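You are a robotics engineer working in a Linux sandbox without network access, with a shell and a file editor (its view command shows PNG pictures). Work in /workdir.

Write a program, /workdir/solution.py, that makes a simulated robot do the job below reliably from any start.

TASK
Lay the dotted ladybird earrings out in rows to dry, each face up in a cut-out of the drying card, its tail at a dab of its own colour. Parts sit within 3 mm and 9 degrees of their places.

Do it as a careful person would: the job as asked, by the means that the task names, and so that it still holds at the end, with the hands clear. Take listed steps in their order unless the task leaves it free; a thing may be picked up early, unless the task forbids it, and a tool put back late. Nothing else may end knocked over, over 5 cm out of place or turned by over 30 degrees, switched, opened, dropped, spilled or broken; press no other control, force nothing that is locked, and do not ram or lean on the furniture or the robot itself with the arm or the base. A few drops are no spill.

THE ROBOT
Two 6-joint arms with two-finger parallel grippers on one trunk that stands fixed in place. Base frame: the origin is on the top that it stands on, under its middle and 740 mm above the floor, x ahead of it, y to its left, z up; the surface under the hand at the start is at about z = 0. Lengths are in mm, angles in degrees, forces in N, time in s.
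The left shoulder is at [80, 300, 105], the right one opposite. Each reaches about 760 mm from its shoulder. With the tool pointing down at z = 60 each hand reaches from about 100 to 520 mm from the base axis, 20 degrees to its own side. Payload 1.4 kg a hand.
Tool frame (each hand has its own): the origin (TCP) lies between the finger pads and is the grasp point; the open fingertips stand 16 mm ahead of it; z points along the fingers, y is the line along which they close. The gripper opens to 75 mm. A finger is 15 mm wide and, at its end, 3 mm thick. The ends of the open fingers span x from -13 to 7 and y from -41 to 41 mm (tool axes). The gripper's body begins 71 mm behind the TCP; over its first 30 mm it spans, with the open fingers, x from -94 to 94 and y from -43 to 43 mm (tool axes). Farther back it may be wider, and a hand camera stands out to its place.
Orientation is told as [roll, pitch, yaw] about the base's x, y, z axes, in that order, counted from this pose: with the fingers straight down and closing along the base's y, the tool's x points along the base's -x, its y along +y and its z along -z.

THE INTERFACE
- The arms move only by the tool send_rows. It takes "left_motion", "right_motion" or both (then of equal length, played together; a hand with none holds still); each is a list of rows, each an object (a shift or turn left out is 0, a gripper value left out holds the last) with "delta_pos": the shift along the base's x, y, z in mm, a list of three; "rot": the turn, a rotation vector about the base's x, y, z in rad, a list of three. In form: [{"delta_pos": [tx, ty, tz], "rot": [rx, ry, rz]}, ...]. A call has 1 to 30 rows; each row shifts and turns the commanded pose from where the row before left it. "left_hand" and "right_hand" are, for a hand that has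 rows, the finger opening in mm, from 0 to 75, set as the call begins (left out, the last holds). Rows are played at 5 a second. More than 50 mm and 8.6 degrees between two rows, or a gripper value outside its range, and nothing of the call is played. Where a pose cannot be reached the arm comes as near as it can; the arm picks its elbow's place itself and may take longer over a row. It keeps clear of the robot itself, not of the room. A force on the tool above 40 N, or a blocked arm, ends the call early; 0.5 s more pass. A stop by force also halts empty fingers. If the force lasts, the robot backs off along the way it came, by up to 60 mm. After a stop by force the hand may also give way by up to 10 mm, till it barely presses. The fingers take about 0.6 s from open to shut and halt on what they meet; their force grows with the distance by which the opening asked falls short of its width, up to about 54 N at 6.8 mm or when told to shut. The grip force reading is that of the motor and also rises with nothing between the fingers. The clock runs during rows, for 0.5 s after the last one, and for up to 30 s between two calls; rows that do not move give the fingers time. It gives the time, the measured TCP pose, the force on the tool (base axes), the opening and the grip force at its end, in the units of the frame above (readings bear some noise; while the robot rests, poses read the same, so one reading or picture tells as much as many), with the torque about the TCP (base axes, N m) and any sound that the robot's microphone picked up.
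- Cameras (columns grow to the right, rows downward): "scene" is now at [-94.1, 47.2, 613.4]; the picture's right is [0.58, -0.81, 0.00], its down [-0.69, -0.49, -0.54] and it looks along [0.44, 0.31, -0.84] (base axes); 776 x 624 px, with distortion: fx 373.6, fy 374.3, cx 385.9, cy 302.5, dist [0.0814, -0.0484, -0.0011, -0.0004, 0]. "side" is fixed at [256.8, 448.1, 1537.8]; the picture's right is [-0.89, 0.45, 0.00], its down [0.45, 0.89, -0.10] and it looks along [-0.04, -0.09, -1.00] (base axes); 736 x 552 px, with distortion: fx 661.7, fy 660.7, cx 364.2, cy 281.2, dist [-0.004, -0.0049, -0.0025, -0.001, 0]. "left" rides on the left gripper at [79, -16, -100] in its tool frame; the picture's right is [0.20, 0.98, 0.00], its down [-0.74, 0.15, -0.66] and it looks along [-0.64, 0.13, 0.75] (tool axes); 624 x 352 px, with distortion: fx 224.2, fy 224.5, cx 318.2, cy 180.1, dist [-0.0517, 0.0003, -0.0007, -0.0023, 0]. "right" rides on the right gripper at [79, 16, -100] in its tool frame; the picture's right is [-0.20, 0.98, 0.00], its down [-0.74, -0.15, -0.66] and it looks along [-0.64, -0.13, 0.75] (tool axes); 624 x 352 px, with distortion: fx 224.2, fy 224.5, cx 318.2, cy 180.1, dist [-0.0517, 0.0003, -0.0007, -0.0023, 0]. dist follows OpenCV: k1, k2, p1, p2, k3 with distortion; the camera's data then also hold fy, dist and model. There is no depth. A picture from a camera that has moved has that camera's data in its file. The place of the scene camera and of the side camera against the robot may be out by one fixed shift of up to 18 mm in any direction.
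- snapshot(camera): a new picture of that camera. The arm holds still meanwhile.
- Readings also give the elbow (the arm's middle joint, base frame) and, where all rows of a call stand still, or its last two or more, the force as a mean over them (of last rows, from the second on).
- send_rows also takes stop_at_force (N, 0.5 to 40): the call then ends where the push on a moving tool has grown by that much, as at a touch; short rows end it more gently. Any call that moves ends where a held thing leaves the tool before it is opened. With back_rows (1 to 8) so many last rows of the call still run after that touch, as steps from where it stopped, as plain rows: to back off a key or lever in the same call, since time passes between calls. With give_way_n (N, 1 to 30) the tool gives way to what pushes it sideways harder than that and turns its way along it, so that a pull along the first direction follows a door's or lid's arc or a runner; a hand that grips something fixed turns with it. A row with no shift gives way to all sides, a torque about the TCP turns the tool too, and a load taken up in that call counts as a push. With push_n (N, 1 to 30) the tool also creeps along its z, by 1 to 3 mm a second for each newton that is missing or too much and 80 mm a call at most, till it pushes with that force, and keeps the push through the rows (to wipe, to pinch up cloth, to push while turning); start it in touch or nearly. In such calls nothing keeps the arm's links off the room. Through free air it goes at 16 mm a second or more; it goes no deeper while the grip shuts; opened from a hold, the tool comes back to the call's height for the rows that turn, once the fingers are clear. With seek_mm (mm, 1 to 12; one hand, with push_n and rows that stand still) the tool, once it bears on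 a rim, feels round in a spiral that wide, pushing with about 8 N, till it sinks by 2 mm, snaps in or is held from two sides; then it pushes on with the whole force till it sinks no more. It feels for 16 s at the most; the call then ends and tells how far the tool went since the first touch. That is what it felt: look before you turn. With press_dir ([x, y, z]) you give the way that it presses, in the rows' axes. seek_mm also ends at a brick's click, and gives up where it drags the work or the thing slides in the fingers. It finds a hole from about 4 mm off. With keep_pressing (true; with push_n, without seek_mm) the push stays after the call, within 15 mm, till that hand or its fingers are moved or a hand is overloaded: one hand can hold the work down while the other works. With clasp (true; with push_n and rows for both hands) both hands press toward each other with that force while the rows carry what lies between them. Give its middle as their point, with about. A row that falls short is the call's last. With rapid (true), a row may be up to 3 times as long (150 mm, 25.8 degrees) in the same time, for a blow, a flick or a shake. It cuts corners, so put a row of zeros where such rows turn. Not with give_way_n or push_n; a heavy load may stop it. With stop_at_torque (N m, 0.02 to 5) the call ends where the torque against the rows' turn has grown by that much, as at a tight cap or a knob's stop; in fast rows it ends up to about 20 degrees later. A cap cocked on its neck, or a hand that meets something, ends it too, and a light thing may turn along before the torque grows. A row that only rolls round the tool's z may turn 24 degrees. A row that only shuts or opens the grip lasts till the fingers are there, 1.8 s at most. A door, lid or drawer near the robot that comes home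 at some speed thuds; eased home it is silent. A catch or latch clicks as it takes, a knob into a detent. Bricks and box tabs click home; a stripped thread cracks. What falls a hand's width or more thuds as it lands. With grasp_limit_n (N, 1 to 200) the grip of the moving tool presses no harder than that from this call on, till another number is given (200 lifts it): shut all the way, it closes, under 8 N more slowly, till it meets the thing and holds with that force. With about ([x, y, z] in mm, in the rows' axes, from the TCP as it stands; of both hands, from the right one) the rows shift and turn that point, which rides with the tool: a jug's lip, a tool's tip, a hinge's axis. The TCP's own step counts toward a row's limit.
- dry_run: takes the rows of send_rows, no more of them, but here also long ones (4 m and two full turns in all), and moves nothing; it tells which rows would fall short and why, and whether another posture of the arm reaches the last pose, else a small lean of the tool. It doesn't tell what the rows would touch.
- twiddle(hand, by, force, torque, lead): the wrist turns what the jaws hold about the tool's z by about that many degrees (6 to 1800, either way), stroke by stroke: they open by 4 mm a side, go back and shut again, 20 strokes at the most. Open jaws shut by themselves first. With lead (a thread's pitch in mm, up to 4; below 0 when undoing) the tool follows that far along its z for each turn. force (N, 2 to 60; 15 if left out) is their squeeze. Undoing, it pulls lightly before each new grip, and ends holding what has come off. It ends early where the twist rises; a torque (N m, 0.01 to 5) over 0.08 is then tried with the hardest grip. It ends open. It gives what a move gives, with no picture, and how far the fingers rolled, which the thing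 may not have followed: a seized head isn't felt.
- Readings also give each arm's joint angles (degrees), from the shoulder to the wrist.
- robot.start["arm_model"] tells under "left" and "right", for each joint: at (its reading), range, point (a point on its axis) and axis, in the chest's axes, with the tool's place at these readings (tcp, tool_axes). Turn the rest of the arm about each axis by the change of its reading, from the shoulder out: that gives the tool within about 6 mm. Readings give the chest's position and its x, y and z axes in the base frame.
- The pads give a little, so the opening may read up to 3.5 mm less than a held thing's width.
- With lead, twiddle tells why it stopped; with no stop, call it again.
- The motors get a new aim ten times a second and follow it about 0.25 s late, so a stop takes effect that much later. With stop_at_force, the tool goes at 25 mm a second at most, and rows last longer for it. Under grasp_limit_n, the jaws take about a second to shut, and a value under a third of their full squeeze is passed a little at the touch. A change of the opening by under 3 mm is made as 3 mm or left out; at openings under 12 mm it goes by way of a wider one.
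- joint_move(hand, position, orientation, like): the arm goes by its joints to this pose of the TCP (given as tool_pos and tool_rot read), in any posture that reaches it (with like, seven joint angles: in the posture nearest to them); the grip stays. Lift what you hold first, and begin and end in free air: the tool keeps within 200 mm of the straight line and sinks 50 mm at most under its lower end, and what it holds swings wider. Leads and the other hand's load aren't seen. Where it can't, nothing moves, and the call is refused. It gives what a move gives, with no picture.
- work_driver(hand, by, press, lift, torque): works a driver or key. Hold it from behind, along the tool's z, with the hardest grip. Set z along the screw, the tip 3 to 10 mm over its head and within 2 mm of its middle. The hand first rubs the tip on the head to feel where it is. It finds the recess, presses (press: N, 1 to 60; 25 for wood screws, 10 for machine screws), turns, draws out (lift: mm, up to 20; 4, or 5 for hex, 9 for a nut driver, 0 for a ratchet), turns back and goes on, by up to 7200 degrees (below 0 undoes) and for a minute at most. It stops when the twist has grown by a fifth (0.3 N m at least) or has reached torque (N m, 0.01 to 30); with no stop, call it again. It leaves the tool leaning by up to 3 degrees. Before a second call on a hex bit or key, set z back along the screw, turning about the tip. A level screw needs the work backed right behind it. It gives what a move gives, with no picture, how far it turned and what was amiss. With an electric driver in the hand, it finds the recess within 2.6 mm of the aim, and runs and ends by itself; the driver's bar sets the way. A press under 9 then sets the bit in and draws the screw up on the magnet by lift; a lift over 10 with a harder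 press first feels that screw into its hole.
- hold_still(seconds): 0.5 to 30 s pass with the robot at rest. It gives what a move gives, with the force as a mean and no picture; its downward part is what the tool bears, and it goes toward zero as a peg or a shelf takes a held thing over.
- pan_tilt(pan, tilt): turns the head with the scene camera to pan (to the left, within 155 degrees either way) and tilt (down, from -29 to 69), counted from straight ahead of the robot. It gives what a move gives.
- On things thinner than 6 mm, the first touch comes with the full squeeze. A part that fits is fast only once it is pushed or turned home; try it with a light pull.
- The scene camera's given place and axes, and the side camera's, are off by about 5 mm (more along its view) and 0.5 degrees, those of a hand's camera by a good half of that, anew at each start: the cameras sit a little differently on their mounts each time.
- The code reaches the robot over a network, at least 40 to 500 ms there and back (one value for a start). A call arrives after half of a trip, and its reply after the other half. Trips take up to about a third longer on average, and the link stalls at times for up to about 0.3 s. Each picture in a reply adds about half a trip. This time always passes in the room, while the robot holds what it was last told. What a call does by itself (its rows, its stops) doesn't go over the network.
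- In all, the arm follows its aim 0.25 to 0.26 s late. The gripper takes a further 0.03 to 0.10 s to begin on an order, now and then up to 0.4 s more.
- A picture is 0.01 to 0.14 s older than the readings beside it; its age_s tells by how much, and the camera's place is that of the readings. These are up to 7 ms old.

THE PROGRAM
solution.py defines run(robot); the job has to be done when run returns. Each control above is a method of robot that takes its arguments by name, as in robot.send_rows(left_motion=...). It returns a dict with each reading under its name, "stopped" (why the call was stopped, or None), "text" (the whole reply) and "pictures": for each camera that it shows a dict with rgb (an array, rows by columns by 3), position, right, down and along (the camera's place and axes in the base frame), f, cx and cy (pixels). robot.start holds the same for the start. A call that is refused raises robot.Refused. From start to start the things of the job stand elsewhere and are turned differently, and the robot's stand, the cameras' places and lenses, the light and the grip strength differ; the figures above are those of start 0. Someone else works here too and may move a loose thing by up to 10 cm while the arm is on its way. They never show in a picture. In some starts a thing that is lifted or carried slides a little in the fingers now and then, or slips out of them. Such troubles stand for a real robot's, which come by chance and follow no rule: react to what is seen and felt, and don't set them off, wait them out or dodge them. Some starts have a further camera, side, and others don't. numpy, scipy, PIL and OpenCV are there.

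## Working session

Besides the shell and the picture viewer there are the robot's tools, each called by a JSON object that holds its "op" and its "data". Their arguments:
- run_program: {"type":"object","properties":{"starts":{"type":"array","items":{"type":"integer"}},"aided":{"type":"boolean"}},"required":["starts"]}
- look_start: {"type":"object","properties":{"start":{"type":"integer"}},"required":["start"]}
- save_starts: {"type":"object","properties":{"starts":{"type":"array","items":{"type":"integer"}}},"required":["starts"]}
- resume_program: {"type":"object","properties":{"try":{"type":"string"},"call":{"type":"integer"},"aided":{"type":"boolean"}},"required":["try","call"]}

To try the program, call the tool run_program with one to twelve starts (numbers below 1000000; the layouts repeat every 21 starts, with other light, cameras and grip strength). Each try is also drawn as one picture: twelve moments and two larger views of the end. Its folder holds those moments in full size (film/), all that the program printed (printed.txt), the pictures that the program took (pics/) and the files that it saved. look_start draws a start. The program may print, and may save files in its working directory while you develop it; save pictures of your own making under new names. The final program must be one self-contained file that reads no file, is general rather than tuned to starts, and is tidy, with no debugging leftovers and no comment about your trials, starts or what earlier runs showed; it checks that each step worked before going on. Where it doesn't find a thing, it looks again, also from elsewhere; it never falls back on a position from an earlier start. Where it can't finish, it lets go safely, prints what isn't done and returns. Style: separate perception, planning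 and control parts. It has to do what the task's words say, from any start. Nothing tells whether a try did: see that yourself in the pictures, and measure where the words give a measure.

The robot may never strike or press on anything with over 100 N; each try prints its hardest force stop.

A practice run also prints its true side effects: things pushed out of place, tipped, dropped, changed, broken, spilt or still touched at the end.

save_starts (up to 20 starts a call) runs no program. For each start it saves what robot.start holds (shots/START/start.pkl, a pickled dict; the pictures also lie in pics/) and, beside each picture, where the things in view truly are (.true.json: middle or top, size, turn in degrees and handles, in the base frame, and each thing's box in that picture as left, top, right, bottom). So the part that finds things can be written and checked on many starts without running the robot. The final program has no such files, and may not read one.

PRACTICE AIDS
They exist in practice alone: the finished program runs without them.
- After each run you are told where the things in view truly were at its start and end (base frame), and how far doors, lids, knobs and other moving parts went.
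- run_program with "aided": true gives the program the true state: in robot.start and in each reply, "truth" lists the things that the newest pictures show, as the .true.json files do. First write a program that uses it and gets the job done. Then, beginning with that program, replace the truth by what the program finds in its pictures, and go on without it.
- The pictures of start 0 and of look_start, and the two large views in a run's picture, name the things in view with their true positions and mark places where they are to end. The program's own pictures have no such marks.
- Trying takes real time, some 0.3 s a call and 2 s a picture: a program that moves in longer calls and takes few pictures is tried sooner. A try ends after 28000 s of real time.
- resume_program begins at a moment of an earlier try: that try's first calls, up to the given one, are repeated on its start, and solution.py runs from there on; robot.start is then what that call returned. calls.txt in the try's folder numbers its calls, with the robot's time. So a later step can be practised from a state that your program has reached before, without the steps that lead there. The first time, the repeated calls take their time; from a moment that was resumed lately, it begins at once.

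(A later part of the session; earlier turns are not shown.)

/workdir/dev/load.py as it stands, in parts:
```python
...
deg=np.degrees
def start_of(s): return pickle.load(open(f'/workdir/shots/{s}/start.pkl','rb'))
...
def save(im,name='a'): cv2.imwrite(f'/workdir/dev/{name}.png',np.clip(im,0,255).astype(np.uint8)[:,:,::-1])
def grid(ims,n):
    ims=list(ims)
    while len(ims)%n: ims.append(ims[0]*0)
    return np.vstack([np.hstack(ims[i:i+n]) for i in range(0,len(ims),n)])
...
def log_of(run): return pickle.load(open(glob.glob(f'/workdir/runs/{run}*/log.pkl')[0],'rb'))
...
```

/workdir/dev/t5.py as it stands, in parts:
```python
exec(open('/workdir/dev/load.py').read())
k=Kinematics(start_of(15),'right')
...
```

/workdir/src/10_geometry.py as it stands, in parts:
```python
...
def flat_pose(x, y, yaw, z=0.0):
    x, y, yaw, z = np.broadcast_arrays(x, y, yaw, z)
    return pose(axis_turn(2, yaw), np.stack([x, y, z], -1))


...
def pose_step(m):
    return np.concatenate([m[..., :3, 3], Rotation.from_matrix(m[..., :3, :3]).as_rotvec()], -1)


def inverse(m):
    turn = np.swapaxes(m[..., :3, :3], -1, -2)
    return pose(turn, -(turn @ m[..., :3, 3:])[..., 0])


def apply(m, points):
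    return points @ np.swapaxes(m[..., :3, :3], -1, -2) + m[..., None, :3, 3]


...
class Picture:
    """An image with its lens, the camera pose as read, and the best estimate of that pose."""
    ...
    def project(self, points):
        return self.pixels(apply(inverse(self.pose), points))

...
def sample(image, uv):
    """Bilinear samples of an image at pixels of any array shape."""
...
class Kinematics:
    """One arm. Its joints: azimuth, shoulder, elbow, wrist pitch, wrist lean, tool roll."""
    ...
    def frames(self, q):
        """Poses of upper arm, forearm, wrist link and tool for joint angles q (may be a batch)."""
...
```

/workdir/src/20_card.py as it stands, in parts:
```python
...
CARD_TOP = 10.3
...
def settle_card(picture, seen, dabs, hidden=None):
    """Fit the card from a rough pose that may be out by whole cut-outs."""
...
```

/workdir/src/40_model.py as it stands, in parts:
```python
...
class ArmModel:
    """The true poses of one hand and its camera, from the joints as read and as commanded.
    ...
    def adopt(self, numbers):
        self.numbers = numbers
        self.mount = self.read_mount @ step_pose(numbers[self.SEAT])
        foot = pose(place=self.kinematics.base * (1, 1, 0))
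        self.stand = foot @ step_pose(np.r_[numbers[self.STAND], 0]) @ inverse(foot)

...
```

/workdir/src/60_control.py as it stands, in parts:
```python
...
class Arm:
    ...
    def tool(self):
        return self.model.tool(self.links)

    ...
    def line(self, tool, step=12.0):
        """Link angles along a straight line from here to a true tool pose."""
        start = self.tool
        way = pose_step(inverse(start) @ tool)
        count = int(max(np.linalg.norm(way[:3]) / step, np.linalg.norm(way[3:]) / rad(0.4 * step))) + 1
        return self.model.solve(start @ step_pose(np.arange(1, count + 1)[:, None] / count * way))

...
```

{"op": "run_program", "data": {"starts": [15,0,1,6,7,9,12,14,17,18,19,20], "aided": true}}

```text
start 15: the program ran to its end; ended at 113 s after 61 calls; force stops 0; side effects: none; picture: runs/013_start15/film.png
truly, at the start (base frame, mm): drying card middle [261.0, -48.0, 6.0], turned -90.0 degrees; red ladybird earring middle [395.0, -128.0, 5.0], turned -111.0 degrees; red ladybird earring middle [258.0, -254.0, 5.0], turned -127.0 degrees; yellow ladybird earring middle [340.0, 256.0, 5.0], turned -130.0 degrees; yellow ladybird earring middle [169.0, 320.0, 5.0], turned -61.0 degrees; green ladybird earring middle [293.0, 331.0, 5.0], turned 150.0 degrees; white ladybird earring middle [412.0, -201.0, 5.0], turned -8.0 degrees; white ladybird earring middle [445.0, 325.0, 5.0], turned 137.0 degrees; green ladybird earring middle [347.0, -317.0, 5.0], turned -6.0 degrees; green ladybird earring middle [141.0, 76.0, 5.0], turned -156.0 degrees; white ladybird earring middle [402.0, -337.0, 5.0], turned -106.0 degrees; white ladybird earring middle [385.0, 207.0, 5.0], turned -89.0 degrees; red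 ladybird earring middle [238.0, -339.0, 5.0], turned -70.0 degrees; red ladybird earring middle [345.0, -260.0, 5.0], turned -121.0 degrees; yellow ladybird earring middle [445.0, 93.0, 5.0], turned -174.0 degrees; yellow ladybird earring middle [172.0, 182.0, 5.0], turned -43.0 degrees
truly, at the end (base frame, mm): drying card middle [261.0, -48.0, 6.0], turned -90.0 degrees; red ladybird earring middle [395.0, -128.0, 5.0], turned -111.0 degrees; red ladybird earring middle [258.0, -254.0, 5.0], turned -127.0 degrees; yellow ladybird earring middle [340.0, 256.0, 5.0], turned -130.0 degrees; yellow ladybird earring middle [169.0, 320.0, 5.0], turned -61.0 degrees; green ladybird earring middle [156.0, -342.0, 5.0], turned -75.0 degrees; green ladybird earring middle [293.0, 331.0, 5.0], turned 150.0 degrees; white ladybird earring middle [412.0, -201.0, 5.0], turned -8.0 degrees; white ladybird earring middle [445.0, 325.0, 5.0], turned 137.0 degrees; green ladybird earring middle [347.0, -317.0, 5.0], turned -6.0 degrees; green ladybird earring middle [141.0, 76.0, 5.0], turned -156.0 degrees; white ladybird earring middle [402.0, -337.0, 5.0], turned -106.0 degrees; white ladybird earring middle [385.0, 207.0, 5.0], turned -89.0 degrees; red ladybird earring middle [238.0, -339.0, 5.0], turned -70.0 degrees; red ladybird earring middle [345.0, -260.0, 5.0], turned -121.0 degrees; yellow ladybird earring middle [445.0, 93.0, 5.0], turned -174.0 degrees

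start 0: the program ran to its end; ended at 43 s after 22 calls; force stops 0; side effects: none; picture: runs/013_start0/film.png
truly, at the start (base frame, mm): drying card middle [275.0, 360.0, 6.0], turned -90.0 degrees; red ladybird earring middle [198.0, 116.0, 5.0], turned -117.0 degrees; red ladybird earring middle [59.0, 149.0, 5.0], turned -59.0 degrees; yellow ladybird earring middle [227.0, 765.0, 5.0], turned 116.0 degrees; yellow ladybird earring middle [47.0, 627.0, 5.0], turned -42.0 degrees; green ladybird earring middle [148.0, 314.0, 5.0], turned -7.0 degrees; green ladybird earring middle [255.0, 647.0, 5.0], turned -103.0 degrees; white ladybird earring middle [406.0, 136.0, 5.0], turned -47.0 degrees; white ladybird earring middle [373.0, 674.0, 5.0], turned -73.0 degrees; green ladybird earring middle [371.0, 9.0, 5.0], turned -126.0 degrees; green ladybird earring middle [104.0, 599.0, 5.0], turned 157.0 degrees; white ladybird earring middle [341.0, 93.0, 5.0], turned -74.0 degrees; white ladybird earring middle [362.0, 627.0, 5.0], turned -87.0 degrees; red ladybird earring middle [271.0, 111.0, 5.0], turned 107.0 degrees; red ladybird earring middle [267.0, 160.0, 5.0], turned -121.0 degrees; yellow ladybird earring middle [418.0, 525.0, 5.0], turned 12.0 degrees
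truly, at the end (base frame, mm): drying card middle [275.0, 360.0, 6.0], turned -90.0 degrees; red ladybird earring middle [198.0, 116.0, 5.0], turned -117.0 degrees; red ladybird earring middle [59.0, 149.0, 5.0], turned -59.0 degrees; yellow ladybird earring middle [227.0, 765.0, 5.0], turned 116.0 degrees; yellow ladybird earring middle [47.0, 627.0, 5.0], turned -42.0 degrees; green ladybird earring middle [148.0, 314.0, 5.0], turned -7.0 degrees; green ladybird earring middle [255.0, 647.0, 5.0], turned -103.0 degrees; white ladybird earring middle [406.0, 136.0, 5.0], turned -47.0 degrees; white ladybird earring middle [373.0, 674.0, 5.0], turned -73.0 degrees; green ladybird earring middle [371.0, 9.0, 5.0], turned -126.0 degrees; green ladybird earring middle [104.0, 599.0, 5.0], turned 157.0 degrees; white ladybird earring middle [341.0, 93.0, 5.0], turned -74.0 degrees; white ladybird earring middle [362.0, 627.0, 5.0], turned -87.0 degrees; red ladybird earring middle [271.0, 111.0, 5.0], turned 107.0 degrees; red ladybird earring middle [267.0, 160.0, 5.0], turned -121.0 degrees; yellow ladybird earring middle [418.0, 525.0, 5.0], turned 12.0 degrees

start 1: the program ran to its end; ended at 50 s after 22 calls; force stops 0; side effects: none; picture: runs/013_start1/film.png
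truly, at the start (base frame, mm): drying card middle [263.0, 59.0, 6.0], turned -92.0 degrees; red ladybird earring middle [272.0, -143.0, 5.0], turned -135.0 degrees; red ladybird earring middle [178.0, -210.0, 5.0], turned 154.0 degrees; yellow ladybird earring middle [234.0, 367.0, 5.0], turned 129.0 degrees; yellow ladybird earring middle [169.0, 427.0, 5.0], turned -130.0 degrees; green ladybird earring middle [120.0, -165.0, 5.0], turned 34.0 degrees; green ladybird earring middle [267.0, 431.0, 5.0], turned -128.0 degrees; white ladybird earring middle [396.0, -2.0, 5.0], turned 89.0 degrees; white ladybird earring middle [408.0, 364.0, 5.0], turned 107.0 degrees; green ladybird earring middle [441.0, -201.0, 5.0], turned -93.0 degrees; green ladybird earring middle [166.0, 285.0, 5.0], turned 144.0 degrees; white ladybird earring middle [413.0, -148.0, 5.0], turned 165.0 degrees; white ladybird earring middle [376.0, 265.0, 5.0], turned -87.0 degrees; red ladybird earring middle [314.0, -228.0, 5.0], turned -70.0 degrees; red ladybird earring middle [336.0, -171.0, 5.0], turned 43.0 degrees; yellow ladybird earring middle [388.0, 204.0, 5.0], turned -18.0 degrees
truly, at the end (base frame, mm): drying card middle [263.0, 59.0, 6.0], turned -92.0 degrees; red ladybird earring middle [272.0, -143.0, 5.0], turned -135.0 degrees; red ladybird earring middle [178.0, -210.0, 5.0], turned 154.0 degrees; yellow ladybird earring middle [234.0, 367.0, 5.0], turned 129.0 degrees; yellow ladybird earring middle [169.0, 427.0, 5.0], turned -130.0 degrees; green ladybird earring middle [120.0, -165.0, 5.0], turned 34.0 degrees; green ladybird earring middle [267.0, 431.0, 5.0], turned -128.0 degrees; white ladybird earring middle [396.0, -2.0, 5.0], turned 89.0 degrees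; white ladybird earring middle [408.0, 364.0, 5.0], turned 107.0 degrees; green ladybird earring middle [441.0, -201.0, 5.0], turned -93.0 degrees; green ladybird earring middle [166.0, 285.0, 5.0], turned 144.0 degrees; white ladybird earring middle [413.0, -148.0, 5.0], turned 165.0 degrees; white ladybird earring middle [376.0, 265.0, 5.0], turned -87.0 degrees; red ladybird earring middle [314.0, -228.0, 5.0], turned -70.0 degrees; red ladybird earring middle [336.0, -171.0, 5.0], turned 43.0 degrees; yellow ladybird earring middle [388.0, 204.0, 5.0], turned -18.0 degrees

start 6: the program ran to its end; ended at 51 s after 22 calls; force stops 0; side effects: none; picture: runs/013_start6/film.png
truly, at the start (base frame, mm): drying card middle [245.0, 2.0, 6.0], turned 12.0 degrees; red ladybird earring middle [204.0, -182.0, 5.0], turned 77.0 degrees; yellow ladybird earring middle [387.0, 355.0, 5.0], turned 13.0 degrees; yellow ladybird earring middle [338.0, 246.0, 5.0], turned -99.0 degrees; green ladybird earring middle [265.0, -217.0, 5.0], turned 149.0 degrees; green ladybird earring middle [260.0, 280.0, 5.0], turned -166.0 degrees; white ladybird earring middle [442.0, -237.0, 5.0], turned 81.0 degrees; white ladybird earring middle [455.0, 322.0, 5.0], turned -60.0 degrees; green ladybird earring middle [527.0, -301.0, 5.0], turned 60.0 degrees; green ladybird earring middle [154.0, 189.0, 5.0], turned -169.0 degrees; white ladybird earring middle [340.0, -317.0, 5.0], turned 5.0 degrees; white ladybird earring middle [352.0, 169.0, 5.0], turned 13.0 degrees; red ladybird earring middle [231.0, -303.0, 5.0], turned 174.0 degrees; red ladybird earring middle [367.0, -197.0, 5.0], turned -87.0 degrees; yellow ladybird earring middle [438.0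, 166.0, 5.0], turned -36.0 degrees; yellow ladybird earring middle [239.0, 229.0, 5.0], turned 93.0 degrees
truly, at the end (base frame, mm): drying card middle [245.0, 2.0, 6.0], turned 12.0 degrees; red ladybird earring middle [204.0, -182.0, 5.0], turned 77.0 degrees; red ladybird earring middle [164.0, -339.0, 5.0], turned 44.0 degrees; yellow ladybird earring middle [387.0, 355.0, 5.0], turned 13.0 degrees; yellow ladybird earring middle [338.0, 246.0, 5.0], turned -99.0 degrees; green ladybird earring middle [265.0, -217.0, 5.0], turned 149.0 degrees; green ladybird earring middle [260.0, 280.0, 5.0], turned -166.0 degrees; white ladybird earring middle [442.0, -237.0, 5.0], turned 81.0 degrees; white ladybird earring middle [455.0, 322.0, 5.0], turned -60.0 degrees; green ladybird earring middle [527.0, -301.0, 5.0], turned 60.0 degrees; green ladybird earring middle [154.0, 189.0, 5.0], turned -169.0 degrees; white ladybird earring middle [340.0, -317.0, 5.0], turned 5.0 degrees; white ladybird earring middle [352.0, 169.0, 5.0], turned 13.0 degrees; red ladybird earring middle [231.0, -303.0, 5.0], turned 174.0 degrees; red ladybird earring middle [367.0, -197.0, 5.0], turned -87.0 degrees; yellow ladybird earring middle [438.0, 166.0, 5.0], turned -36.0 degrees

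start 7: the program ran to its end; ended at 42 s after 22 calls; force stops 0; side effects: none; picture: runs/013_start7/film.png
truly, at the start (base frame, mm): drying card middle [261.0, 342.0, 6.0], turned -90.0 degrees; red ladybird earring middle [293.0, 141.0, 5.0], turned -120.0 degrees; red ladybird earring middle [127.0, 219.0, 5.0], turned -77.0 degrees; yellow ladybird earring middle [354.0, 682.0, 5.0], turned -107.0 degrees; yellow ladybird earring middle [157.0, 606.0, 5.0], turned 170.0 degrees; green ladybird earring middle [89.0, 110.0, 5.0], turned -25.0 degrees; green ladybird earring middle [277.0, 634.0, 5.0], turned 29.0 degrees; white ladybird earring middle [389.0, 149.0, 5.0], turned 1.0 degrees; white ladybird earring middle [430.0, 581.0, 5.0], turned -93.0 degrees; green ladybird earring middle [449.0, 39.0, 5.0], turned 95.0 degrees; green ladybird earring middle [21.0, 433.0, 5.0], turned -5.0 degrees; white ladybird earring middle [393.0, 34.0, 5.0], turned 172.0 degrees; white ladybird earring middle [355.0, 556.0, 5.0], turned -63.0 degrees; red ladybird earring middle [165.0, 107.0, 5.0], turned 139.0 degrees; red ladybird earring middle [435.0, 130.0, 5.0], turned -158.0 degrees; yellow ladybird earring middle [425.0, 454.0, 5.0], turned 178.0 degrees
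truly, at the end (base frame, mm): drying card middle [261.0, 342.0, 6.0], turned -90.0 degrees; red ladybird earring middle [293.0, 141.0, 5.0], turned -120.0 degrees; red ladybird earring middle [127.0, 219.0, 5.0], turned -77.0 degrees; yellow ladybird earring middle [354.0, 682.0, 5.0], turned -107.0 degrees; yellow ladybird earring middle [157.0, 606.0, 5.0], turned 170.0 degrees; green ladybird earring middle [89.0, 110.0, 5.0], turned -25.0 degrees; green ladybird earring middle [277.0, 634.0, 5.0], turned 29.0 degrees; white ladybird earring middle [389.0, 149.0, 5.0], turned 1.0 degrees; white ladybird earring middle [430.0, 581.0, 5.0], turned -93.0 degrees; green ladybird earring middle [449.0, 39.0, 5.0], turned 95.0 degrees; green ladybird earring middle [21.0, 433.0, 5.0], turned -5.0 degrees; white ladybird earring middle [393.0, 34.0, 5.0], turned 172.0 degrees; white ladybird earring middle [355.0, 556.0, 5.0], turned -63.0 degrees; red ladybird earring middle [165.0, 107.0, 5.0], turned 139.0 degrees; red ladybird earring middle [435.0, 130.0, 5.0], turned -158.0 degrees; yellow ladybird earring middle [425.0, 454.0, 5.0], turned 178.0 degrees

start 9: the program ran to its end; ended at 43 s after 22 calls; force stops 0; side effects: none; picture: runs/013_start9/film.png
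truly, at the start (base frame, mm): drying card middle [223.0, 306.0, 6.0], turned -93.0 degrees; red ladybird earring middle [167.0, 77.0, 5.0], turned -150.0 degrees; red ladybird earring middle [84.0, -10.0, 5.0], turned -105.0 degrees; yellow ladybird earring middle [319.0, 649.0, 5.0], turned -115.0 degrees; yellow ladybird earring middle [15.0, 439.0, 5.0], turned 41.0 degrees; green ladybird earring middle [59.0, 141.0, 5.0], turned 56.0 degrees; green ladybird earring middle [186.0, 609.0, 5.0], turned -164.0 degrees; white ladybird earring middle [348.0, 168.0, 5.0], turned 178.0 degrees; white ladybird earring middle [265.0, 640.0, 5.0], turned 168.0 degrees; green ladybird earring middle [457.0, -41.0, 5.0], turned -102.0 degrees; green ladybird earring middle [55.0, 511.0, 5.0], turned -2.0 degrees; white ladybird earring middle [229.0, 69.0, 5.0], turned -42.0 degrees; white ladybird earring middle [298.0, 506.0, 5.0], turned -39.0 degrees; red ladybird earring middle [215.0, -41.0, 5.0], turned -93.0 degrees; red ladybird earring middle [336.0, 79.0, 5.0], turned -107.0 degrees; yellow ladybird earring middle [355.0, 325.0, 5.0], turned -52.0 degrees
truly, at the end (base frame, mm): drying card middle [223.0, 306.0, 6.0], turned -93.0 degrees; red ladybird earring middle [167.0, 77.0, 5.0], turned -150.0 degrees; red ladybird earring middle [84.0, -10.0, 5.0], turned -105.0 degrees; yellow ladybird earring middle [319.0, 649.0, 5.0], turned -115.0 degrees; yellow ladybird earring middle [15.0, 439.0, 5.0], turned 41.0 degrees; green ladybird earring middle [59.0, 141.0, 5.0], turned 56.0 degrees; green ladybird earring middle [186.0, 609.0, 5.0], turned -164.0 degrees; white ladybird earring middle [348.0, 168.0, 5.0], turned 178.0 degrees; white ladybird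 earring middle [265.0, 640.0, 5.0], turned 168.0 degrees; green ladybird earring middle [457.0, -41.0, 5.0], turned -102.0 degrees; green ladybird earring middle [55.0, 511.0, 5.0], turned -2.0 degrees; white ladybird earring middle [229.0, 69.0, 5.0], turned -42.0 degrees; white ladybird earring middle [298.0, 506.0, 5.0], turned -39.0 degrees; red ladybird earring middle [215.0, -41.0, 5.0], turned -93.0 degrees; red ladybird earring middle [336.0, 79.0, 5.0], turned -107.0 degrees; yellow ladybird earring middle [355.0, 325.0, 5.0], turned -52.0 degrees

start 12: the program ran to its end; ended at 45 s after 22 calls; force stops 0; side effects: none; picture: runs/013_start12/film.png
truly, at the start (base frame, mm): drying card middle [234.0, 198.0, 6.0], turned -90.0 degrees; red ladybird earring middle [157.0, -47.0, 5.0], turned 103.0 degrees; red ladybird earring middle [43.0, -139.0, 5.0], turned -165.0 degrees; yellow ladybird earring middle [280.0, 561.0, 5.0], turned -1.0 degrees; yellow ladybird earring middle [103.0, 424.0, 5.0], turned 81.0 degrees; green ladybird earring middle [-38.0, 142.0, 5.0], turned -141.0 degrees; green ladybird earring middle [120.0, 542.0, 5.0], turned -95.0 degrees; white ladybird earring middle [365.0, 52.0, 5.0], turned -56.0 degrees; white ladybird earring middle [460.0, 484.0, 5.0], turned -111.0 degrees; green ladybird earring middle [365.0, -118.0, 5.0], turned -108.0 degrees; green ladybird earring middle [-53.0, 415.0, 5.0], turned -51.0 degrees; white ladybird earring middle [249.0, -74.0, 5.0], turned -115.0 degrees; white ladybird earring middle [325.0, 448.0, 5.0], turned -72.0 degrees; red ladybird earring middle [252.0, -123.0, 5.0], turned -84.0 degrees; red ladybird earring middle [235.0, -18.0, 5.0],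 turned -127.0 degrees; yellow ladybird earring middle [363.0, 387.0, 5.0], turned -102.0 degrees
truly, at the end (base frame, mm): drying card middle [234.0, 198.0, 6.0], turned -90.0 degrees; red ladybird earring middle [157.0, -47.0, 5.0], turned 103.0 degrees; red ladybird earring middle [43.0, -139.0, 5.0], turned -165.0 degrees; yellow ladybird earring middle [280.0, 561.0, 5.0], turned -1.0 degrees; green ladybird earring middle [-38.0, 142.0, 5.0], turned -141.0 degrees; white ladybird earring middle [365.0, 52.0, 5.0], turned -56.0 degrees; white ladybird earring middle [460.0, 484.0, 5.0], turned -111.0 degrees; green ladybird earring middle [365.0, -118.0, 5.0], turned -108.0 degrees; green ladybird earring middle [-53.0, 415.0, 5.0], turned -51.0 degrees; white ladybird earring middle [249.0, -74.0, 5.0], turned -115.0 degrees; white ladybird earring middle [325.0, 448.0, 5.0], turned -72.0 degrees; red ladybird earring middle [252.0, -123.0, 5.0], turned -84.0 degrees; red ladybird earring middle [235.0, -18.0, 5.0], turned -127.0 degrees; yellow ladybird earring middle [363.0, 387.0, 5.0], turned -102.0 degrees; yellow ladybird earring middle [178.0, 405.0, 5.0], turned -72.0 degrees; yellow round stone middle [254.0, -231.0, 10.0], turned 27.0 degrees

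start 14: the program ran to its end; ended at 47 s after 22 calls; force stops 0; side effects: none; picture: runs/013_start14/film.png
truly, at the start (base frame, mm): drying card middle [270.0, 351.0, 6.0], turned -90.0 degrees; red ladybird earring middle [275.0, 141.0, 5.0], turned -153.0 degrees; red ladybird earring middle [24.0, 157.0, 5.0], turned -141.0 degrees; yellow ladybird earring middle [198.0, 769.0, 5.0], turned -142.0 degrees; yellow ladybird earring middle [145.0, 623.0, 5.0], turned 153.0 degrees; green ladybird earring middle [104.0, 176.0, 5.0], turned 79.0 degrees; green ladybird earring middle [293.0, 696.0, 5.0], turned -106.0 degrees; white ladybird earring middle [449.0, 129.0, 5.0], turned -68.0 degrees; white ladybird earring middle [510.0, 705.0, 5.0], turned -70.0 degrees; green ladybird earring middle [413.0, 21.0, 5.0], turned -118.0 degrees; green ladybird earring middle [68.0, 476.0, 5.0], turned -144.0 degrees; white ladybird earring middle [446.0, 84.0, 5.0], turned -94.0 degrees; white ladybird earring middle [231.0, 565.0, 5.0], turned -156.0 degrees; red ladybird earring middle [281.0, 43.0, 5.0], turned 154.0 degrees; red ladybird earring middle [358.0, 156.0, 5.0], turned -123.0 degrees; yellow ladybird earring middle [378.0, 599.0, 5.0], turned -148.0 degrees
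truly, at the end (base frame, mm): drying card middle [270.0, 351.0, 6.0], turned -90.0 degrees; red ladybird earring middle [275.0, 141.0, 5.0], turned -153.0 degrees; red ladybird earring middle [24.0, 157.0, 5.0], turned -141.0 degrees; yellow ladybird earring middle [198.0, 769.0, 5.0], turned -142.0 degrees; yellow ladybird earring middle [145.0, 623.0, 5.0], turned 153.0 degrees; green ladybird earring middle [104.0, 176.0, 5.0], turned 79.0 degrees; green ladybird earring middle [293.0, 696.0, 5.0], turned -106.0 degrees; white ladybird earring middle [449.0, 129.0, 5.0], turned -68.0 degrees; white ladybird earring middle [510.0, 705.0, 5.0], turned -70.0 degrees; green ladybird earring middle [413.0, 21.0, 5.0], turned -118.0 degrees; green ladybird earring middle [68.0, 476.0, 5.0], turned -144.0 degrees; white ladybird earring middle [446.0, 84.0, 5.0], turned -94.0 degrees; white ladybird earring middle [231.0, 565.0, 5.0], turned -156.0 degrees; red ladybird earring middle [281.0, 43.0, 5.0], turned 154.0 degrees; red ladybird earring middle [358.0, 156.0, 5.0], turned -123.0 degrees; yellow ladybird earring middle [378.0, 599.0, 5.0], turned -148.0 degrees

start 17: the program ran to its end; ended at 43 s after 22 calls; force stops 0; side effects: none; picture: runs/013_start17/film.png
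truly, at the start (base frame, mm): drying card middle [215.0, 235.0, 6.0], turned 86.0 degrees; red ladybird earring middle [250.0, 4.0, 5.0], turned -22.0 degrees; red ladybird earring middle [166.0, -68.0, 5.0], turned -129.0 degrees; yellow ladybird earring middle [403.0, 553.0, 5.0], turned 30.0 degrees; yellow ladybird earring middle [305.0, 624.0, 5.0], turned 49.0 degrees; green ladybird earring middle [35.0, 89.0, 5.0], turned 28.0 degrees; green ladybird earring middle [292.0, 551.0, 5.0], turned -7.0 degrees; white ladybird earring middle [507.0, 25.0, 5.0], turned -72.0 degrees; white ladybird earring middle [363.0, 635.0, 5.0], turned 179.0 degrees; green ladybird earring middle [449.0, -40.0, 5.0], turned 153.0 degrees; green ladybird earring middle [99.0, 465.0, 5.0], turned -70.0 degrees; white ladybird earring middle [342.0, -41.0, 5.0], turned 151.0 degrees; white ladybird earring middle [368.0, 390.0, 5.0], turned -162.0 degrees; red ladybird earring middle [278.0, -99.0, 5.0], turned 103.0 degrees; red ladybird earring middle [347.0, 85.0, 5.0], turned -170.0 degrees; yellow ladybird earring middle [388.0, 487.0, 5.0], turned -108.0 degrees
truly, at the end (base frame, mm): drying card middle [215.0, 235.0, 6.0], turned 86.0 degrees; red ladybird earring middle [250.0, 4.0, 5.0], turned -22.0 degrees; red ladybird earring middle [166.0, -68.0, 5.0], turned -129.0 degrees; yellow ladybird earring middle [403.0, 553.0, 5.0], turned 30.0 degrees; yellow ladybird earring middle [305.0, 624.0, 5.0], turned 49.0 degrees; green ladybird earring middle [35.0, 89.0, 5.0], turned 28.0 degrees; green ladybird earring middle [292.0, 551.0, 5.0], turned -7.0 degrees; white ladybird earring middle [507.0, 25.0, 5.0], turned -72.0 degrees; white ladybird earring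 middle [363.0, 635.0, 5.0], turned 179.0 degrees; green ladybird earring middle [449.0, -40.0, 5.0], turned 153.0 degrees; green ladybird earring middle [99.0, 465.0, 5.0], turned -70.0 degrees; white ladybird earring middle [342.0, -41.0, 5.0], turned 151.0 degrees; white ladybird earring middle [368.0, 390.0, 5.0], turned -162.0 degrees; red ladybird earring middle [278.0, -99.0, 5.0], turned 103.0 degrees; red ladybird earring middle [347.0, 85.0, 5.0], turned -170.0 degrees; yellow ladybird earring middle [388.0, 487.0, 5.0], turned -108.0 degrees

start 18: the program ran to its end; ended at 47 s after 22 calls; force stops 0; side effects: none; picture: runs/013_start18/film.png
truly, at the start (base frame, mm): drying card middle [332.0, -28.0, 6.0], turned -87.0 degrees; red ladybird earring middle [275.0, -233.0, 5.0], turned 90.0 degrees; red ladybird earring middle [224.0, -278.0, 5.0], turned 127.0 degrees; yellow ladybird earring middle [329.0, 283.0, 5.0], turned 29.0 degrees; yellow ladybird earring middle [225.0, 233.0, 5.0], turned -168.0 degrees; green ladybird earring middle [175.0, -204.0, 5.0], turned -167.0 degrees; green ladybird earring middle [326.0, 227.0, 5.0], turned -95.0 degrees; white ladybird earring middle [422.0, -231.0, 5.0], turned -56.0 degrees; white ladybird earring middle [439.0, 288.0, 5.0], turned -142.0 degrees; green ladybird earring middle [444.0, -372.0, 5.0], turned 67.0 degrees; green ladybird earring middle [112.0, 105.0, 5.0], turned 4.0 degrees; white ladybird earring middle [414.0, -280.0, 5.0], turned -87.0 degrees; white ladybird earring middle [390.0, 167.0, 5.0], turned 77.0 degrees; red ladybird earring middle [378.0, -346.0, 5.0], turned -69.0 degrees; red ladybird earring middle [346.0, -240.0, 5.0], turned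 86.0 degrees; yellow ladybird earring middle [465.0, 223.0, 5.0], turned 29.0 degrees
truly, at the end (base frame, mm): drying card middle [332.0, -28.0, 6.0], turned -87.0 degrees; red ladybird earring middle [275.0, -233.0, 5.0], turned 90.0 degrees; red ladybird earring middle [224.0, -278.0, 5.0], turned 127.0 degrees; yellow ladybird earring middle [329.0, 283.0, 5.0], turned 29.0 degrees; yellow ladybird earring middle [225.0, 233.0, 5.0], turned -168.0 degrees; green ladybird earring middle [175.0, -204.0, 5.0], turned -167.0 degrees; green ladybird earring middle [326.0, 227.0, 5.0], turned -95.0 degrees; white ladybird earring middle [422.0, -231.0, 5.0], turned -56.0 degrees; white ladybird earring middle [439.0, 288.0, 5.0], turned -142.0 degrees; green ladybird earring middle [444.0, -372.0, 5.0], turned 67.0 degrees; green ladybird earring middle [112.0, 105.0, 5.0], turned 4.0 degrees; white ladybird earring middle [414.0, -280.0, 5.0], turned -87.0 degrees; white ladybird earring middle [390.0, 167.0, 5.0], turned 77.0 degrees; red ladybird earring middle [378.0, -346.0, 5.0], turned -69.0 degrees; red ladybird earring middle [346.0, -240.0, 5.0], turned 86.0 degrees; yellow ladybird earring middle [465.0, 223.0, 5.0], turned 29.0 degrees

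start 19: the program ran to its end; ended at 45 s after 22 calls; force stops 0; side effects: none; picture: runs/013_start19/film.png
truly, at the start (base frame, mm): drying card middle [241.0, -42.0, 6.0], turned -101.0 degrees; red ladybird earring middle [265.0, -275.0, 5.0], turned -141.0 degrees; red ladybird earring middle [134.0, -337.0, 5.0], turned -93.0 degrees; yellow ladybird earring middle [264.0, 365.0, 5.0], turned 34.0 degrees; yellow ladybird earring middle [182.0, 266.0, 5.0], turned 83.0 degrees; green ladybird earring middle [52.0, -145.0, 5.0], turned 122.0 degrees; green ladybird earring middle [306.0, 290.0, 5.0], turned -103.0 degrees; white ladybird earring middle [423.0, -232.0, 5.0], turned -1.0 degrees; white ladybird earring middle [388.0, 280.0, 5.0], turned 126.0 degrees; green ladybird earring middle [496.0, -282.0, 5.0], turned 37.0 degrees; green ladybird earring middle [78.0, 52.0, 5.0], turned -146.0 degrees; white ladybird earring middle [355.0, -324.0, 5.0], turned 103.0 degrees; white ladybird earring middle [405.0, 125.0, 5.0], turned -78.0 degrees; red ladybird earring middle [278.0, -348.0, 5.0], turned -162.0 degrees; red ladybird earring middle [368.0, -254.0, 5.0], turned -69.0 degrees; yellow ladybird earring middle [378.0, 178.0, 5.0], turned -119.0 degrees
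truly, at the end (base frame, mm): drying card middle [241.0, -42.0, 6.0], turned -101.0 degrees; red ladybird earring middle [265.0, -275.0, 5.0], turned -141.0 degrees; red ladybird earring middle [134.0, -337.0, 5.0], turned -93.0 degrees; yellow ladybird earring middle [264.0, 365.0, 5.0], turned 34.0 degrees; yellow ladybird earring middle [182.0, 266.0, 5.0], turned 83.0 degrees; green ladybird earring middle [52.0, -145.0, 5.0], turned 122.0 degrees; green ladybird earring middle [306.0, 290.0, 5.0], turned -103.0 degrees; white ladybird earring middle [423.0, -232.0, 5.0], turned -1.0 degrees; white ladybird earring middle [388.0, 280.0, 5.0], turned 126.0 degrees; green ladybird earring middle [496.0, -282.0, 5.0], turned 37.0 degrees; green ladybird earring middle [78.0, 52.0, 5.0], turned -146.0 degrees; white ladybird earring middle [355.0, -324.0, 5.0], turned 103.0 degrees; white ladybird earring middle [405.0, 125.0, 5.0], turned -78.0 degrees; red ladybird earring middle [278.0, -348.0, 5.0], turned -162.0 degrees; red ladybird earring middle [368.0, -254.0, 5.0], turned -69.0 degrees; yellow ladybird earring middle [378.0, 178.0, 5.0], turned -119.0 degrees

start 20: the program ran to its end; ended at 45 s after 22 calls; force stops 0; side effects: none; picture: runs/013_start20/film.png
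truly, at the start (base frame, mm): drying card middle [239.0, -47.0, 6.0], turned 137.0 degrees; red ladybird earring middle [272.0, -282.0, 5.0], turned -129.0 degrees; red ladybird earring middle [179.0, -313.0, 5.0], turned -8.0 degrees; yellow ladybird earring middle [477.0, 189.0, 5.0], turned -91.0 degrees; yellow ladybird earring middle [53.0, 160.0, 5.0], turned -125.0 degrees; green ladybird earring middle [207.0, -249.0, 5.0], turned -127.0 degrees; green ladybird earring middle [230.0, 313.0, 5.0], turned -68.0 degrees; white ladybird earring middle [408.0, -269.0, 5.0], turned -56.0 degrees; white ladybird earring middle [395.0, 356.0, 5.0], turned 80.0 degrees; green ladybird earring middle [411.0, -314.0, 5.0], turned 87.0 degrees; green ladybird earring middle [208.0, 187.0, 5.0], turned 162.0 degrees; white ladybird earring middle [439.0, -368.0, 5.0], turned 9.0 degrees; white ladybird earring middle [379.0, 247.0, 5.0], turned -124.0 degrees; red ladybird earring middle [279.0, -343.0, 5.0], turned 154.0 degrees; red ladybird earring middle [335.0, -272.0, 5.0], turned -139.0 degrees; yellow ladybird earring middle [292.0, 240.0, 5.0], turned -76.0 degrees
truly, at the end (base frame, mm): drying card middle [239.0, -47.0, 6.0], turned 137.0 degrees; red ladybird earring middle [272.0, -282.0, 5.0], turned -129.0 degrees; red ladybird earring middle [179.0, -313.0, 5.0], turned -8.0 degrees; yellow ladybird earring middle [477.0, 189.0, 5.0], turned -91.0 degrees; yellow ladybird earring middle [53.0, 160.0, 5.0], turned -125.0 degrees; green ladybird earring middle [207.0, -249.0, 5.0], turned -127.0 degrees; green ladybird earring middle [230.0, 313.0, 5.0], turned -68.0 degrees; white ladybird earring middle [408.0, -269.0, 5.0], turned -56.0 degrees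; white ladybird earring middle [395.0, 356.0, 5.0], turned 80.0 degrees; green ladybird earring middle [411.0, -314.0, 5.0], turned 87.0 degrees; green ladybird earring middle [208.0, 187.0, 5.0], turned 162.0 degrees; white ladybird earring middle [439.0, -368.0, 5.0], turned 9.0 degrees; white ladybird earring middle [379.0, 247.0, 5.0], turned -124.0 degrees; red ladybird earring middle [279.0, -343.0, 5.0], turned 154.0 degrees; red ladybird earring middle [335.0, -272.0, 5.0], turned -139.0 degrees; yellow ladybird earring middle [292.0, 240.0, 5.0], turned -76.0 degrees
```

```bash
cd /workdir; cat > src/45_body.py <<'E'
E
cat > dev/t6.py <<'E'
exec(open('/workdir/dev/load.py').read())
L=log_of('013_start15');st=L[0][1];m=ArmModel(st,'right');m.adopt([l for l in log_of('012') if l[0]=='cal'][0][2])
S=[l for l in L if l[0]=='scene' and l[1]=='shape']
# scene correction by card
ims=[]
card=flat_pose(257.55,-48.5,0,CARD_TOP)
p0=Picture(S[12][2]);f=settle_card(p0,inverse(p0.pose)@card,np.array([0,0,1,1,2,2,3,3,2,2,3,3,0,0,1,1]));print(f.share);print(pose_step(inverse(p0.pose)@card@inverse(f.seen))*[1,1,1,57,57,57]);P=card@inverse(f.seen)
out=[]
for l in S:
    p=Picture(l[2]);p.pose=P;T=m.tool(l[4][1]);eye=apply(inverse(T),P[None,:3,3])[0]
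    d=eye-(-40,0,-80);ax=np.abs(d[:2]).argmax()
    print(deg(l[4][1]).round(),l[5][1],d/np.linalg.norm(d))
    out.append((p,T,l[4][1],l[5][1]))
    # rectify on tool plane
    u,v=np.meshgrid(np.arange(-170,130,.8),np.arange(-290,30,.8))
    pts=np.stack([u,0*u,v],-1) if ax==1 else np.stack([0*u-44,u+20,v],-1)
    im=sample(p.rgb,p.project(apply(T,pts.reshape(-1,3))).reshape(u.shape+(2,)));im=np.ascontiguousarray((255*(im/255)**.6).astype(np.uint8))
    for g in range(-150,130,50):
        x=int((g+170-(0 if ax==1 else 20))/.8);cv2.line(im,(x,0),(x,400),(255,255,0) if g else (255,0,0),1);cv2.putText(im,str(g),(x+1,10),0,.35,(0,0,255))
    for g in range(-250,30,50):
        y=int((g+290)/.8);cv2.line(im,(0,y),(400,y),(255,255,0) if g else (255,0,0),1);cv2.putText(im,str(g),(1,y-1),0,.35,(0,0,255))
    cv2.putText(im,'xz' if ax==1 else 'yz',(300,390),0,.6,(255,0,0));cv2.putText(im,str((d/np.linalg.norm(d)).round(1)),(10,390),0,.5,(255,0,0));ims.append(im)
pickle.dump([(p.__dict__,T,q,o) for p,T,q,o in out],open('dev/shape.pkl','wb'))
save(grid([ims[i] for i in (0,2,4,6,8,10,12,13,14,15,16,17)],4))
E
rm src/45_body.py; python3 dev/t6.py
```

```text
0.9018518518518519
[ -2.41  -0.48 -19.79  -0.41  -0.3    0.02]
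[ 35.  -9. 120.  20.  -0.   0.] 29.4 [-0.2   0.49 -0.85]
[ 35. -10. 120.  20.  -0.   0.] 75.0 [-0.21  0.49 -0.85]
[ 35. -10. 120.  20.   0.  90.] 29.9 [ 0.47  0.2  -0.86]
[ 35. -11. 120.  20.   0.  90.] 74.8 [ 0.48  0.21 -0.85]
[ 35. -10. 120.  20.   0. -90.] 29.9 [-0.48 -0.2  -0.85]
[ 35. -11. 120.  20.  -0. -90.] 74.5 [-0.49 -0.21 -0.84]
[ -0. -10. 100.  19.  75.   0.] 29.9 [-0.12 -0.65 -0.75]
[ -0. -10. 100.  20.  75.  -0.] 75.0 [-0.12 -0.65 -0.75]
[ -0. -10. 100.  19.  75.  89.] 30.4 [-0.67  0.1  -0.74]
[ -0. -10. 100.  20.  75.  90.] 75.0 [-0.66  0.12 -0.74]
[  0. -10. 100.  21. -75.   0.] 29.7 [-0.16  0.99  0.06]
[  0. -11. 101.  19. -75.   0.] 75.0 [-0.18  0.98  0.07]
[ 60. -10. 120. -10.   0.   1.] 30.1 [-0.63  0.51 -0.59]
[ 60. -10. 120. -10.   0.  -0.] 74.5 [-0.63  0.5  -0.59]
[ 60. -10. 120. -10.  -0. -60.] 29.9 [-0.76 -0.29 -0.58]
[ 60. -10. 120. -10.  -0. -60.] 75.0 [-0.76 -0.29 -0.58]
[ 60. -10. 120. -10.  -0.  30.] 29.7 [-0.3   0.75 -0.59]
[ 60. -10. 120. -10.   0.  30.] 75.0 [-0.3   0.75 -0.59]
```

View /workdir/dev/a.png

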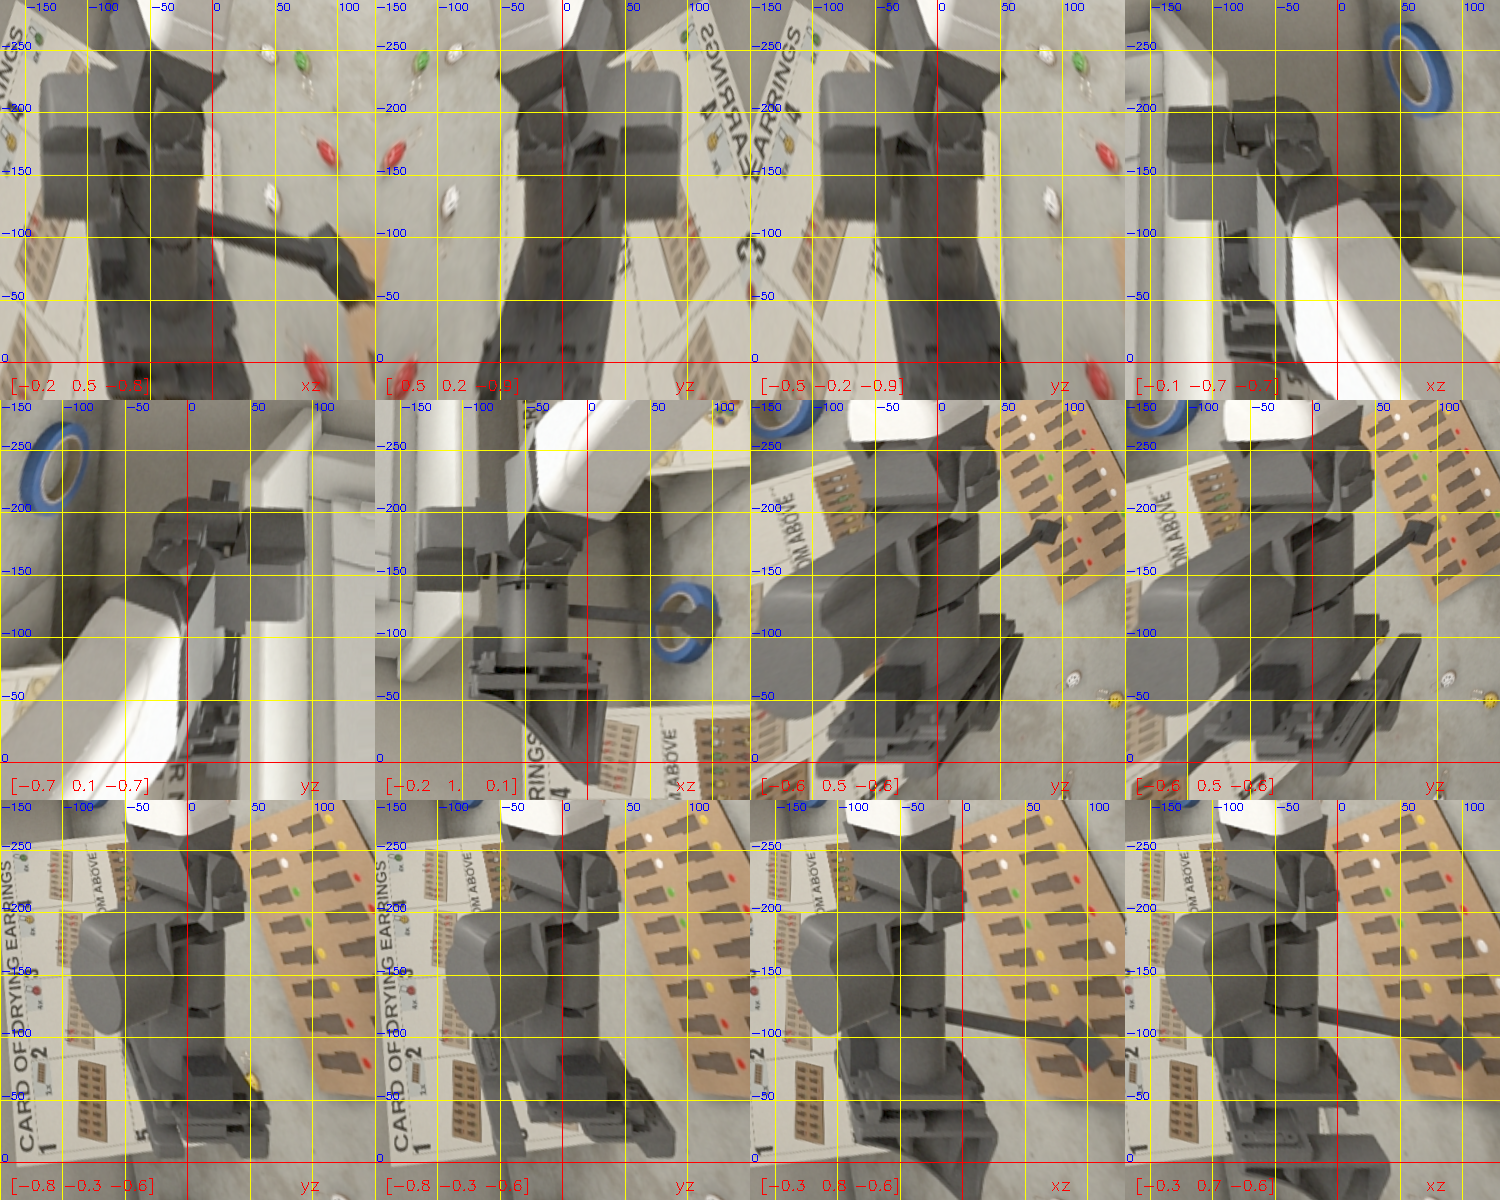

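```bash
cd /workdir; cat > dev/t7.py <<'E'
exec(open('/workdir/dev/load.py').read())
rec=pickle.load(open('dev/dry.pkl','rb'));k=Kinematics(start_of(15),'right')
L=log_of('013_start15')
print([l[2]['position'] for l in L if l[0]=='scene'][:3])
def hand(w,side,X):
    b=w+X['slab']
    P=[(0,s*(w+2),10,6) for s in(-1,1)]+[(x,s*(w+4),-12,6) for s in(-1,1) for x in(-22,2)]+[(x,s*(w+12),-38,12) for s in(-1,1) for x in(-28,0)]
    P+=[(x,y,-68,18) for x in(-76,-41,-6) for y in np.linspace(-b+18,b-18,4)]
    P+=[(-44,0,z,32) for z in(-105,-135,-170)]+[(X['camx'],side*16,X['camz'],X['cam']),(25,side*10,-115,12),(50,side*13,-112,12)]
    return np.array(P,float)
def seg(p,a,b):
    d=b-a;t=np.clip(((p-a)*d).sum(-1)/(d*d).sum(-1),0,1);return np.linalg.norm(p-a-t[...,None]*d,axis=-1)
def clear(Q,X,det=False):
    u,f,w,t=k.frames(Q);H=hand(37.5,1,X)
    W=np.array([(X['m5x'],0,74,X['m5']),(0,0,0,38),(0,0,40,35)])
    p=np.concatenate([apply(t,H[:,:3]),apply(w,W[:,:3])],1);r=np.r_[H[:,3],W[:,3]]
    b=k.base*(1,1,0)
    c1=seg(p,b,b+(0,0,X['baseh']))-r-X['base']
    s=apply(u,np.array([[0,0,0.],[0,0,264]]));c2=seg(p,s[:,:1],s[:,1:])-r-X['up'];c2[:,-2:]=99
    c4=seg(p,s[:,:1],s[:,:1]+1e-3)-r-X['sh']
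    c3=seg(p,np.array([X['mx'],0,0.]),np.array([X['mx2'],0,400.]))-r-X['mast']
    C=np.stack([c1,c2,c3,c4],1)
    if det: return [np.unravel_index(c.argmin(),c.shape) for c in C]
    return C.min((1,2))
B=[];F=[];ids=[]
for i,row,why,s,a,Q in rec:
    if row>8 and 'body' in why:
        step=np.linalg.norm(k.tool(Q[row-1])[:3,3]-k.tool(Q[row-2])[:3,3]);B.append(Q[row-1]+(Q[row-2]-Q[row-1])*min(s/step,1.4));ids.append(i);F+=list(Q[7:row-2:3])
    elif row==0:F+=list(Q[7::3])
B=np.array(B);F=np.array(F);print(len(B),len(F))
X0=dict(slab=30,cam=24,camx=82,camz=-108,m5=42,m5x=-68,base=45,baseh=60,up=38,sh=48,mx=-10,mx2=-100,mast=35)
ks=list(X0);x0=np.array([X0[a] for a in ks],float);sd=np.array([8,8,8,8,8,8,20,40,20,20,40,80,20.])
def res(x):
    X=dict(zip(ks,x));return np.r_[clear(B,X)/3,np.minimum(clear(F,X),0)/3,(x-x0)/sd]
x=least_squares(res,x0,loss='soft_l1').x;X=dict(zip(ks,x.round(1)));print({a:float(b) for a,b in X.items()})
c=clear(B,X);print(np.percentile(c,[0,5,25,50,75,95,100]),np.percentile(clear(F,X),[0,1,5]))
d=clear(B,X,True)
import collections
g=collections.defaultdict(list)
for a,b in zip(d,c):g[(int(a[0]),int(a[1]))].append(round(b))
for a in sorted(g):print(a,g[a])
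for i in np.argsort(-abs(c))[:10]:print(ids[i],c[i].round(),tuple(map(int,d[i])),deg(B[i]).round(),k.tool(B[i])[:3,3].round())
E
python3 dev/t7.py
```

```text
[array([-108.3,   61.5,  612.8]), array([-82.5,   0.1, 610.1]), array([-108.3,  -61.4,  612.7])]
160 788
{'slab': 30.3, 'cam': 11.6, 'camx': 83.1, 'camz': -111.3, 'm5': 33.1, 'm5x': -65.6, 'base': 45.0, 'baseh': 60.0, 'up': 51.2, 'sh': 52.4, 'mx': 14.1, 'mx2': -162.7, 'mast': 51.0}
[-9.3  -7.53 -4.19 -0.13  4.9  33.41 46.38] [-6.69 -0.43  7.75]
(1, 25) [-1, -4, 25, 2, -6, -2, 0, -3, -4, -7, 24, -9, 2, -2, -5, 31, 2, 0, 4, 1, 2, -1, 3, 1, 4, 2, 3]
(2, 0) [3]
(2, 1) [5, 2, -3, -2, 3, 0, -2, -6, -6]
(2, 8) [2, -3, 4]
(2, 9) [-2, -3]
(2, 10) [-3, 7, 1]
(2, 12) [-2]
(2, 13) [4, 0, -1, 6, 2, 7, -5, 4, 5]
(2, 17) [-7]
(2, 21) [-3, -2]
(2, 25) [-8, 5, 4, 0, -9, 2]
(2, 28) [-1]
(3, 6) [-8]
(3, 7) [-6, 10, -4, 38, 2]
(3, 8) [4, 8]
(3, 9) [25, 45, -7, 15, -4, 34, 38]
(3, 10) [11, 21, 5, -8]
(3, 13) [-2, -4, -6, 33, 12]
(3, 14) [0, 15, 31, -8, -5]
(3, 17) [32, 20, -7, 19, -8, 33, 19, -5, 12]
(3, 18) [-7, -2, 12, -6, 15, -4, -8, 46, -7, 19, -4, 30, -7, -5, -4, -6, -3, 30, -8, -6, -7, -3, -7, -7, 39, -5]
(3, 21) [-8, 11, -6, 4, 35, 18, -7, 14, -3, 5, 23]
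(3, 25) [-5, -4, -2, 3, -1, 2, 1, 1, 0, -2, -1, 4, -1, -2, 0, 1, 2, -2]
(3, 27) [5, 0]
65 46.0 (3, 18) [-107.  -13.  147.   43.  -25.   41.] [ 106. -478.   23.]
67 45.0 (3, 9) [-84.  11. 125.  75.   4. -61.] [  23. -450.   37.]
251 39.0 (3, 18) [-125.    5.  136.   65.  -15.   69.] [  50. -457.   22.]
235 38.0 (3, 9) [-80.  -0. 130.  71.   4. -69.] [  33. -454.   42.]
217 38.0 (3, 7) [-73.  -4. 134.  64.  12.  51.] [ 101. -438.   28.]
131 35.0 (3, 21) [-78.   2. 134.  66.  12. -61.] [  20. -449.   29.]
233 34.0 (3, 9) [-111.   -3.  134.   64.   -5.  -52.] [  -7. -424.   23.]
164 33.0 (3, 17) [-72. -28. 150.  47. -14. -87.] [ 112. -473.   18.]
161 33.0 (3, 13) [-97. -19. 146.  51.  16. -97.] [ -50. -467.   33.]
28 32.0 (3, 17) [-66. -37. 157.  40.  -6. -90.] [ 112. -482.   19.]
```

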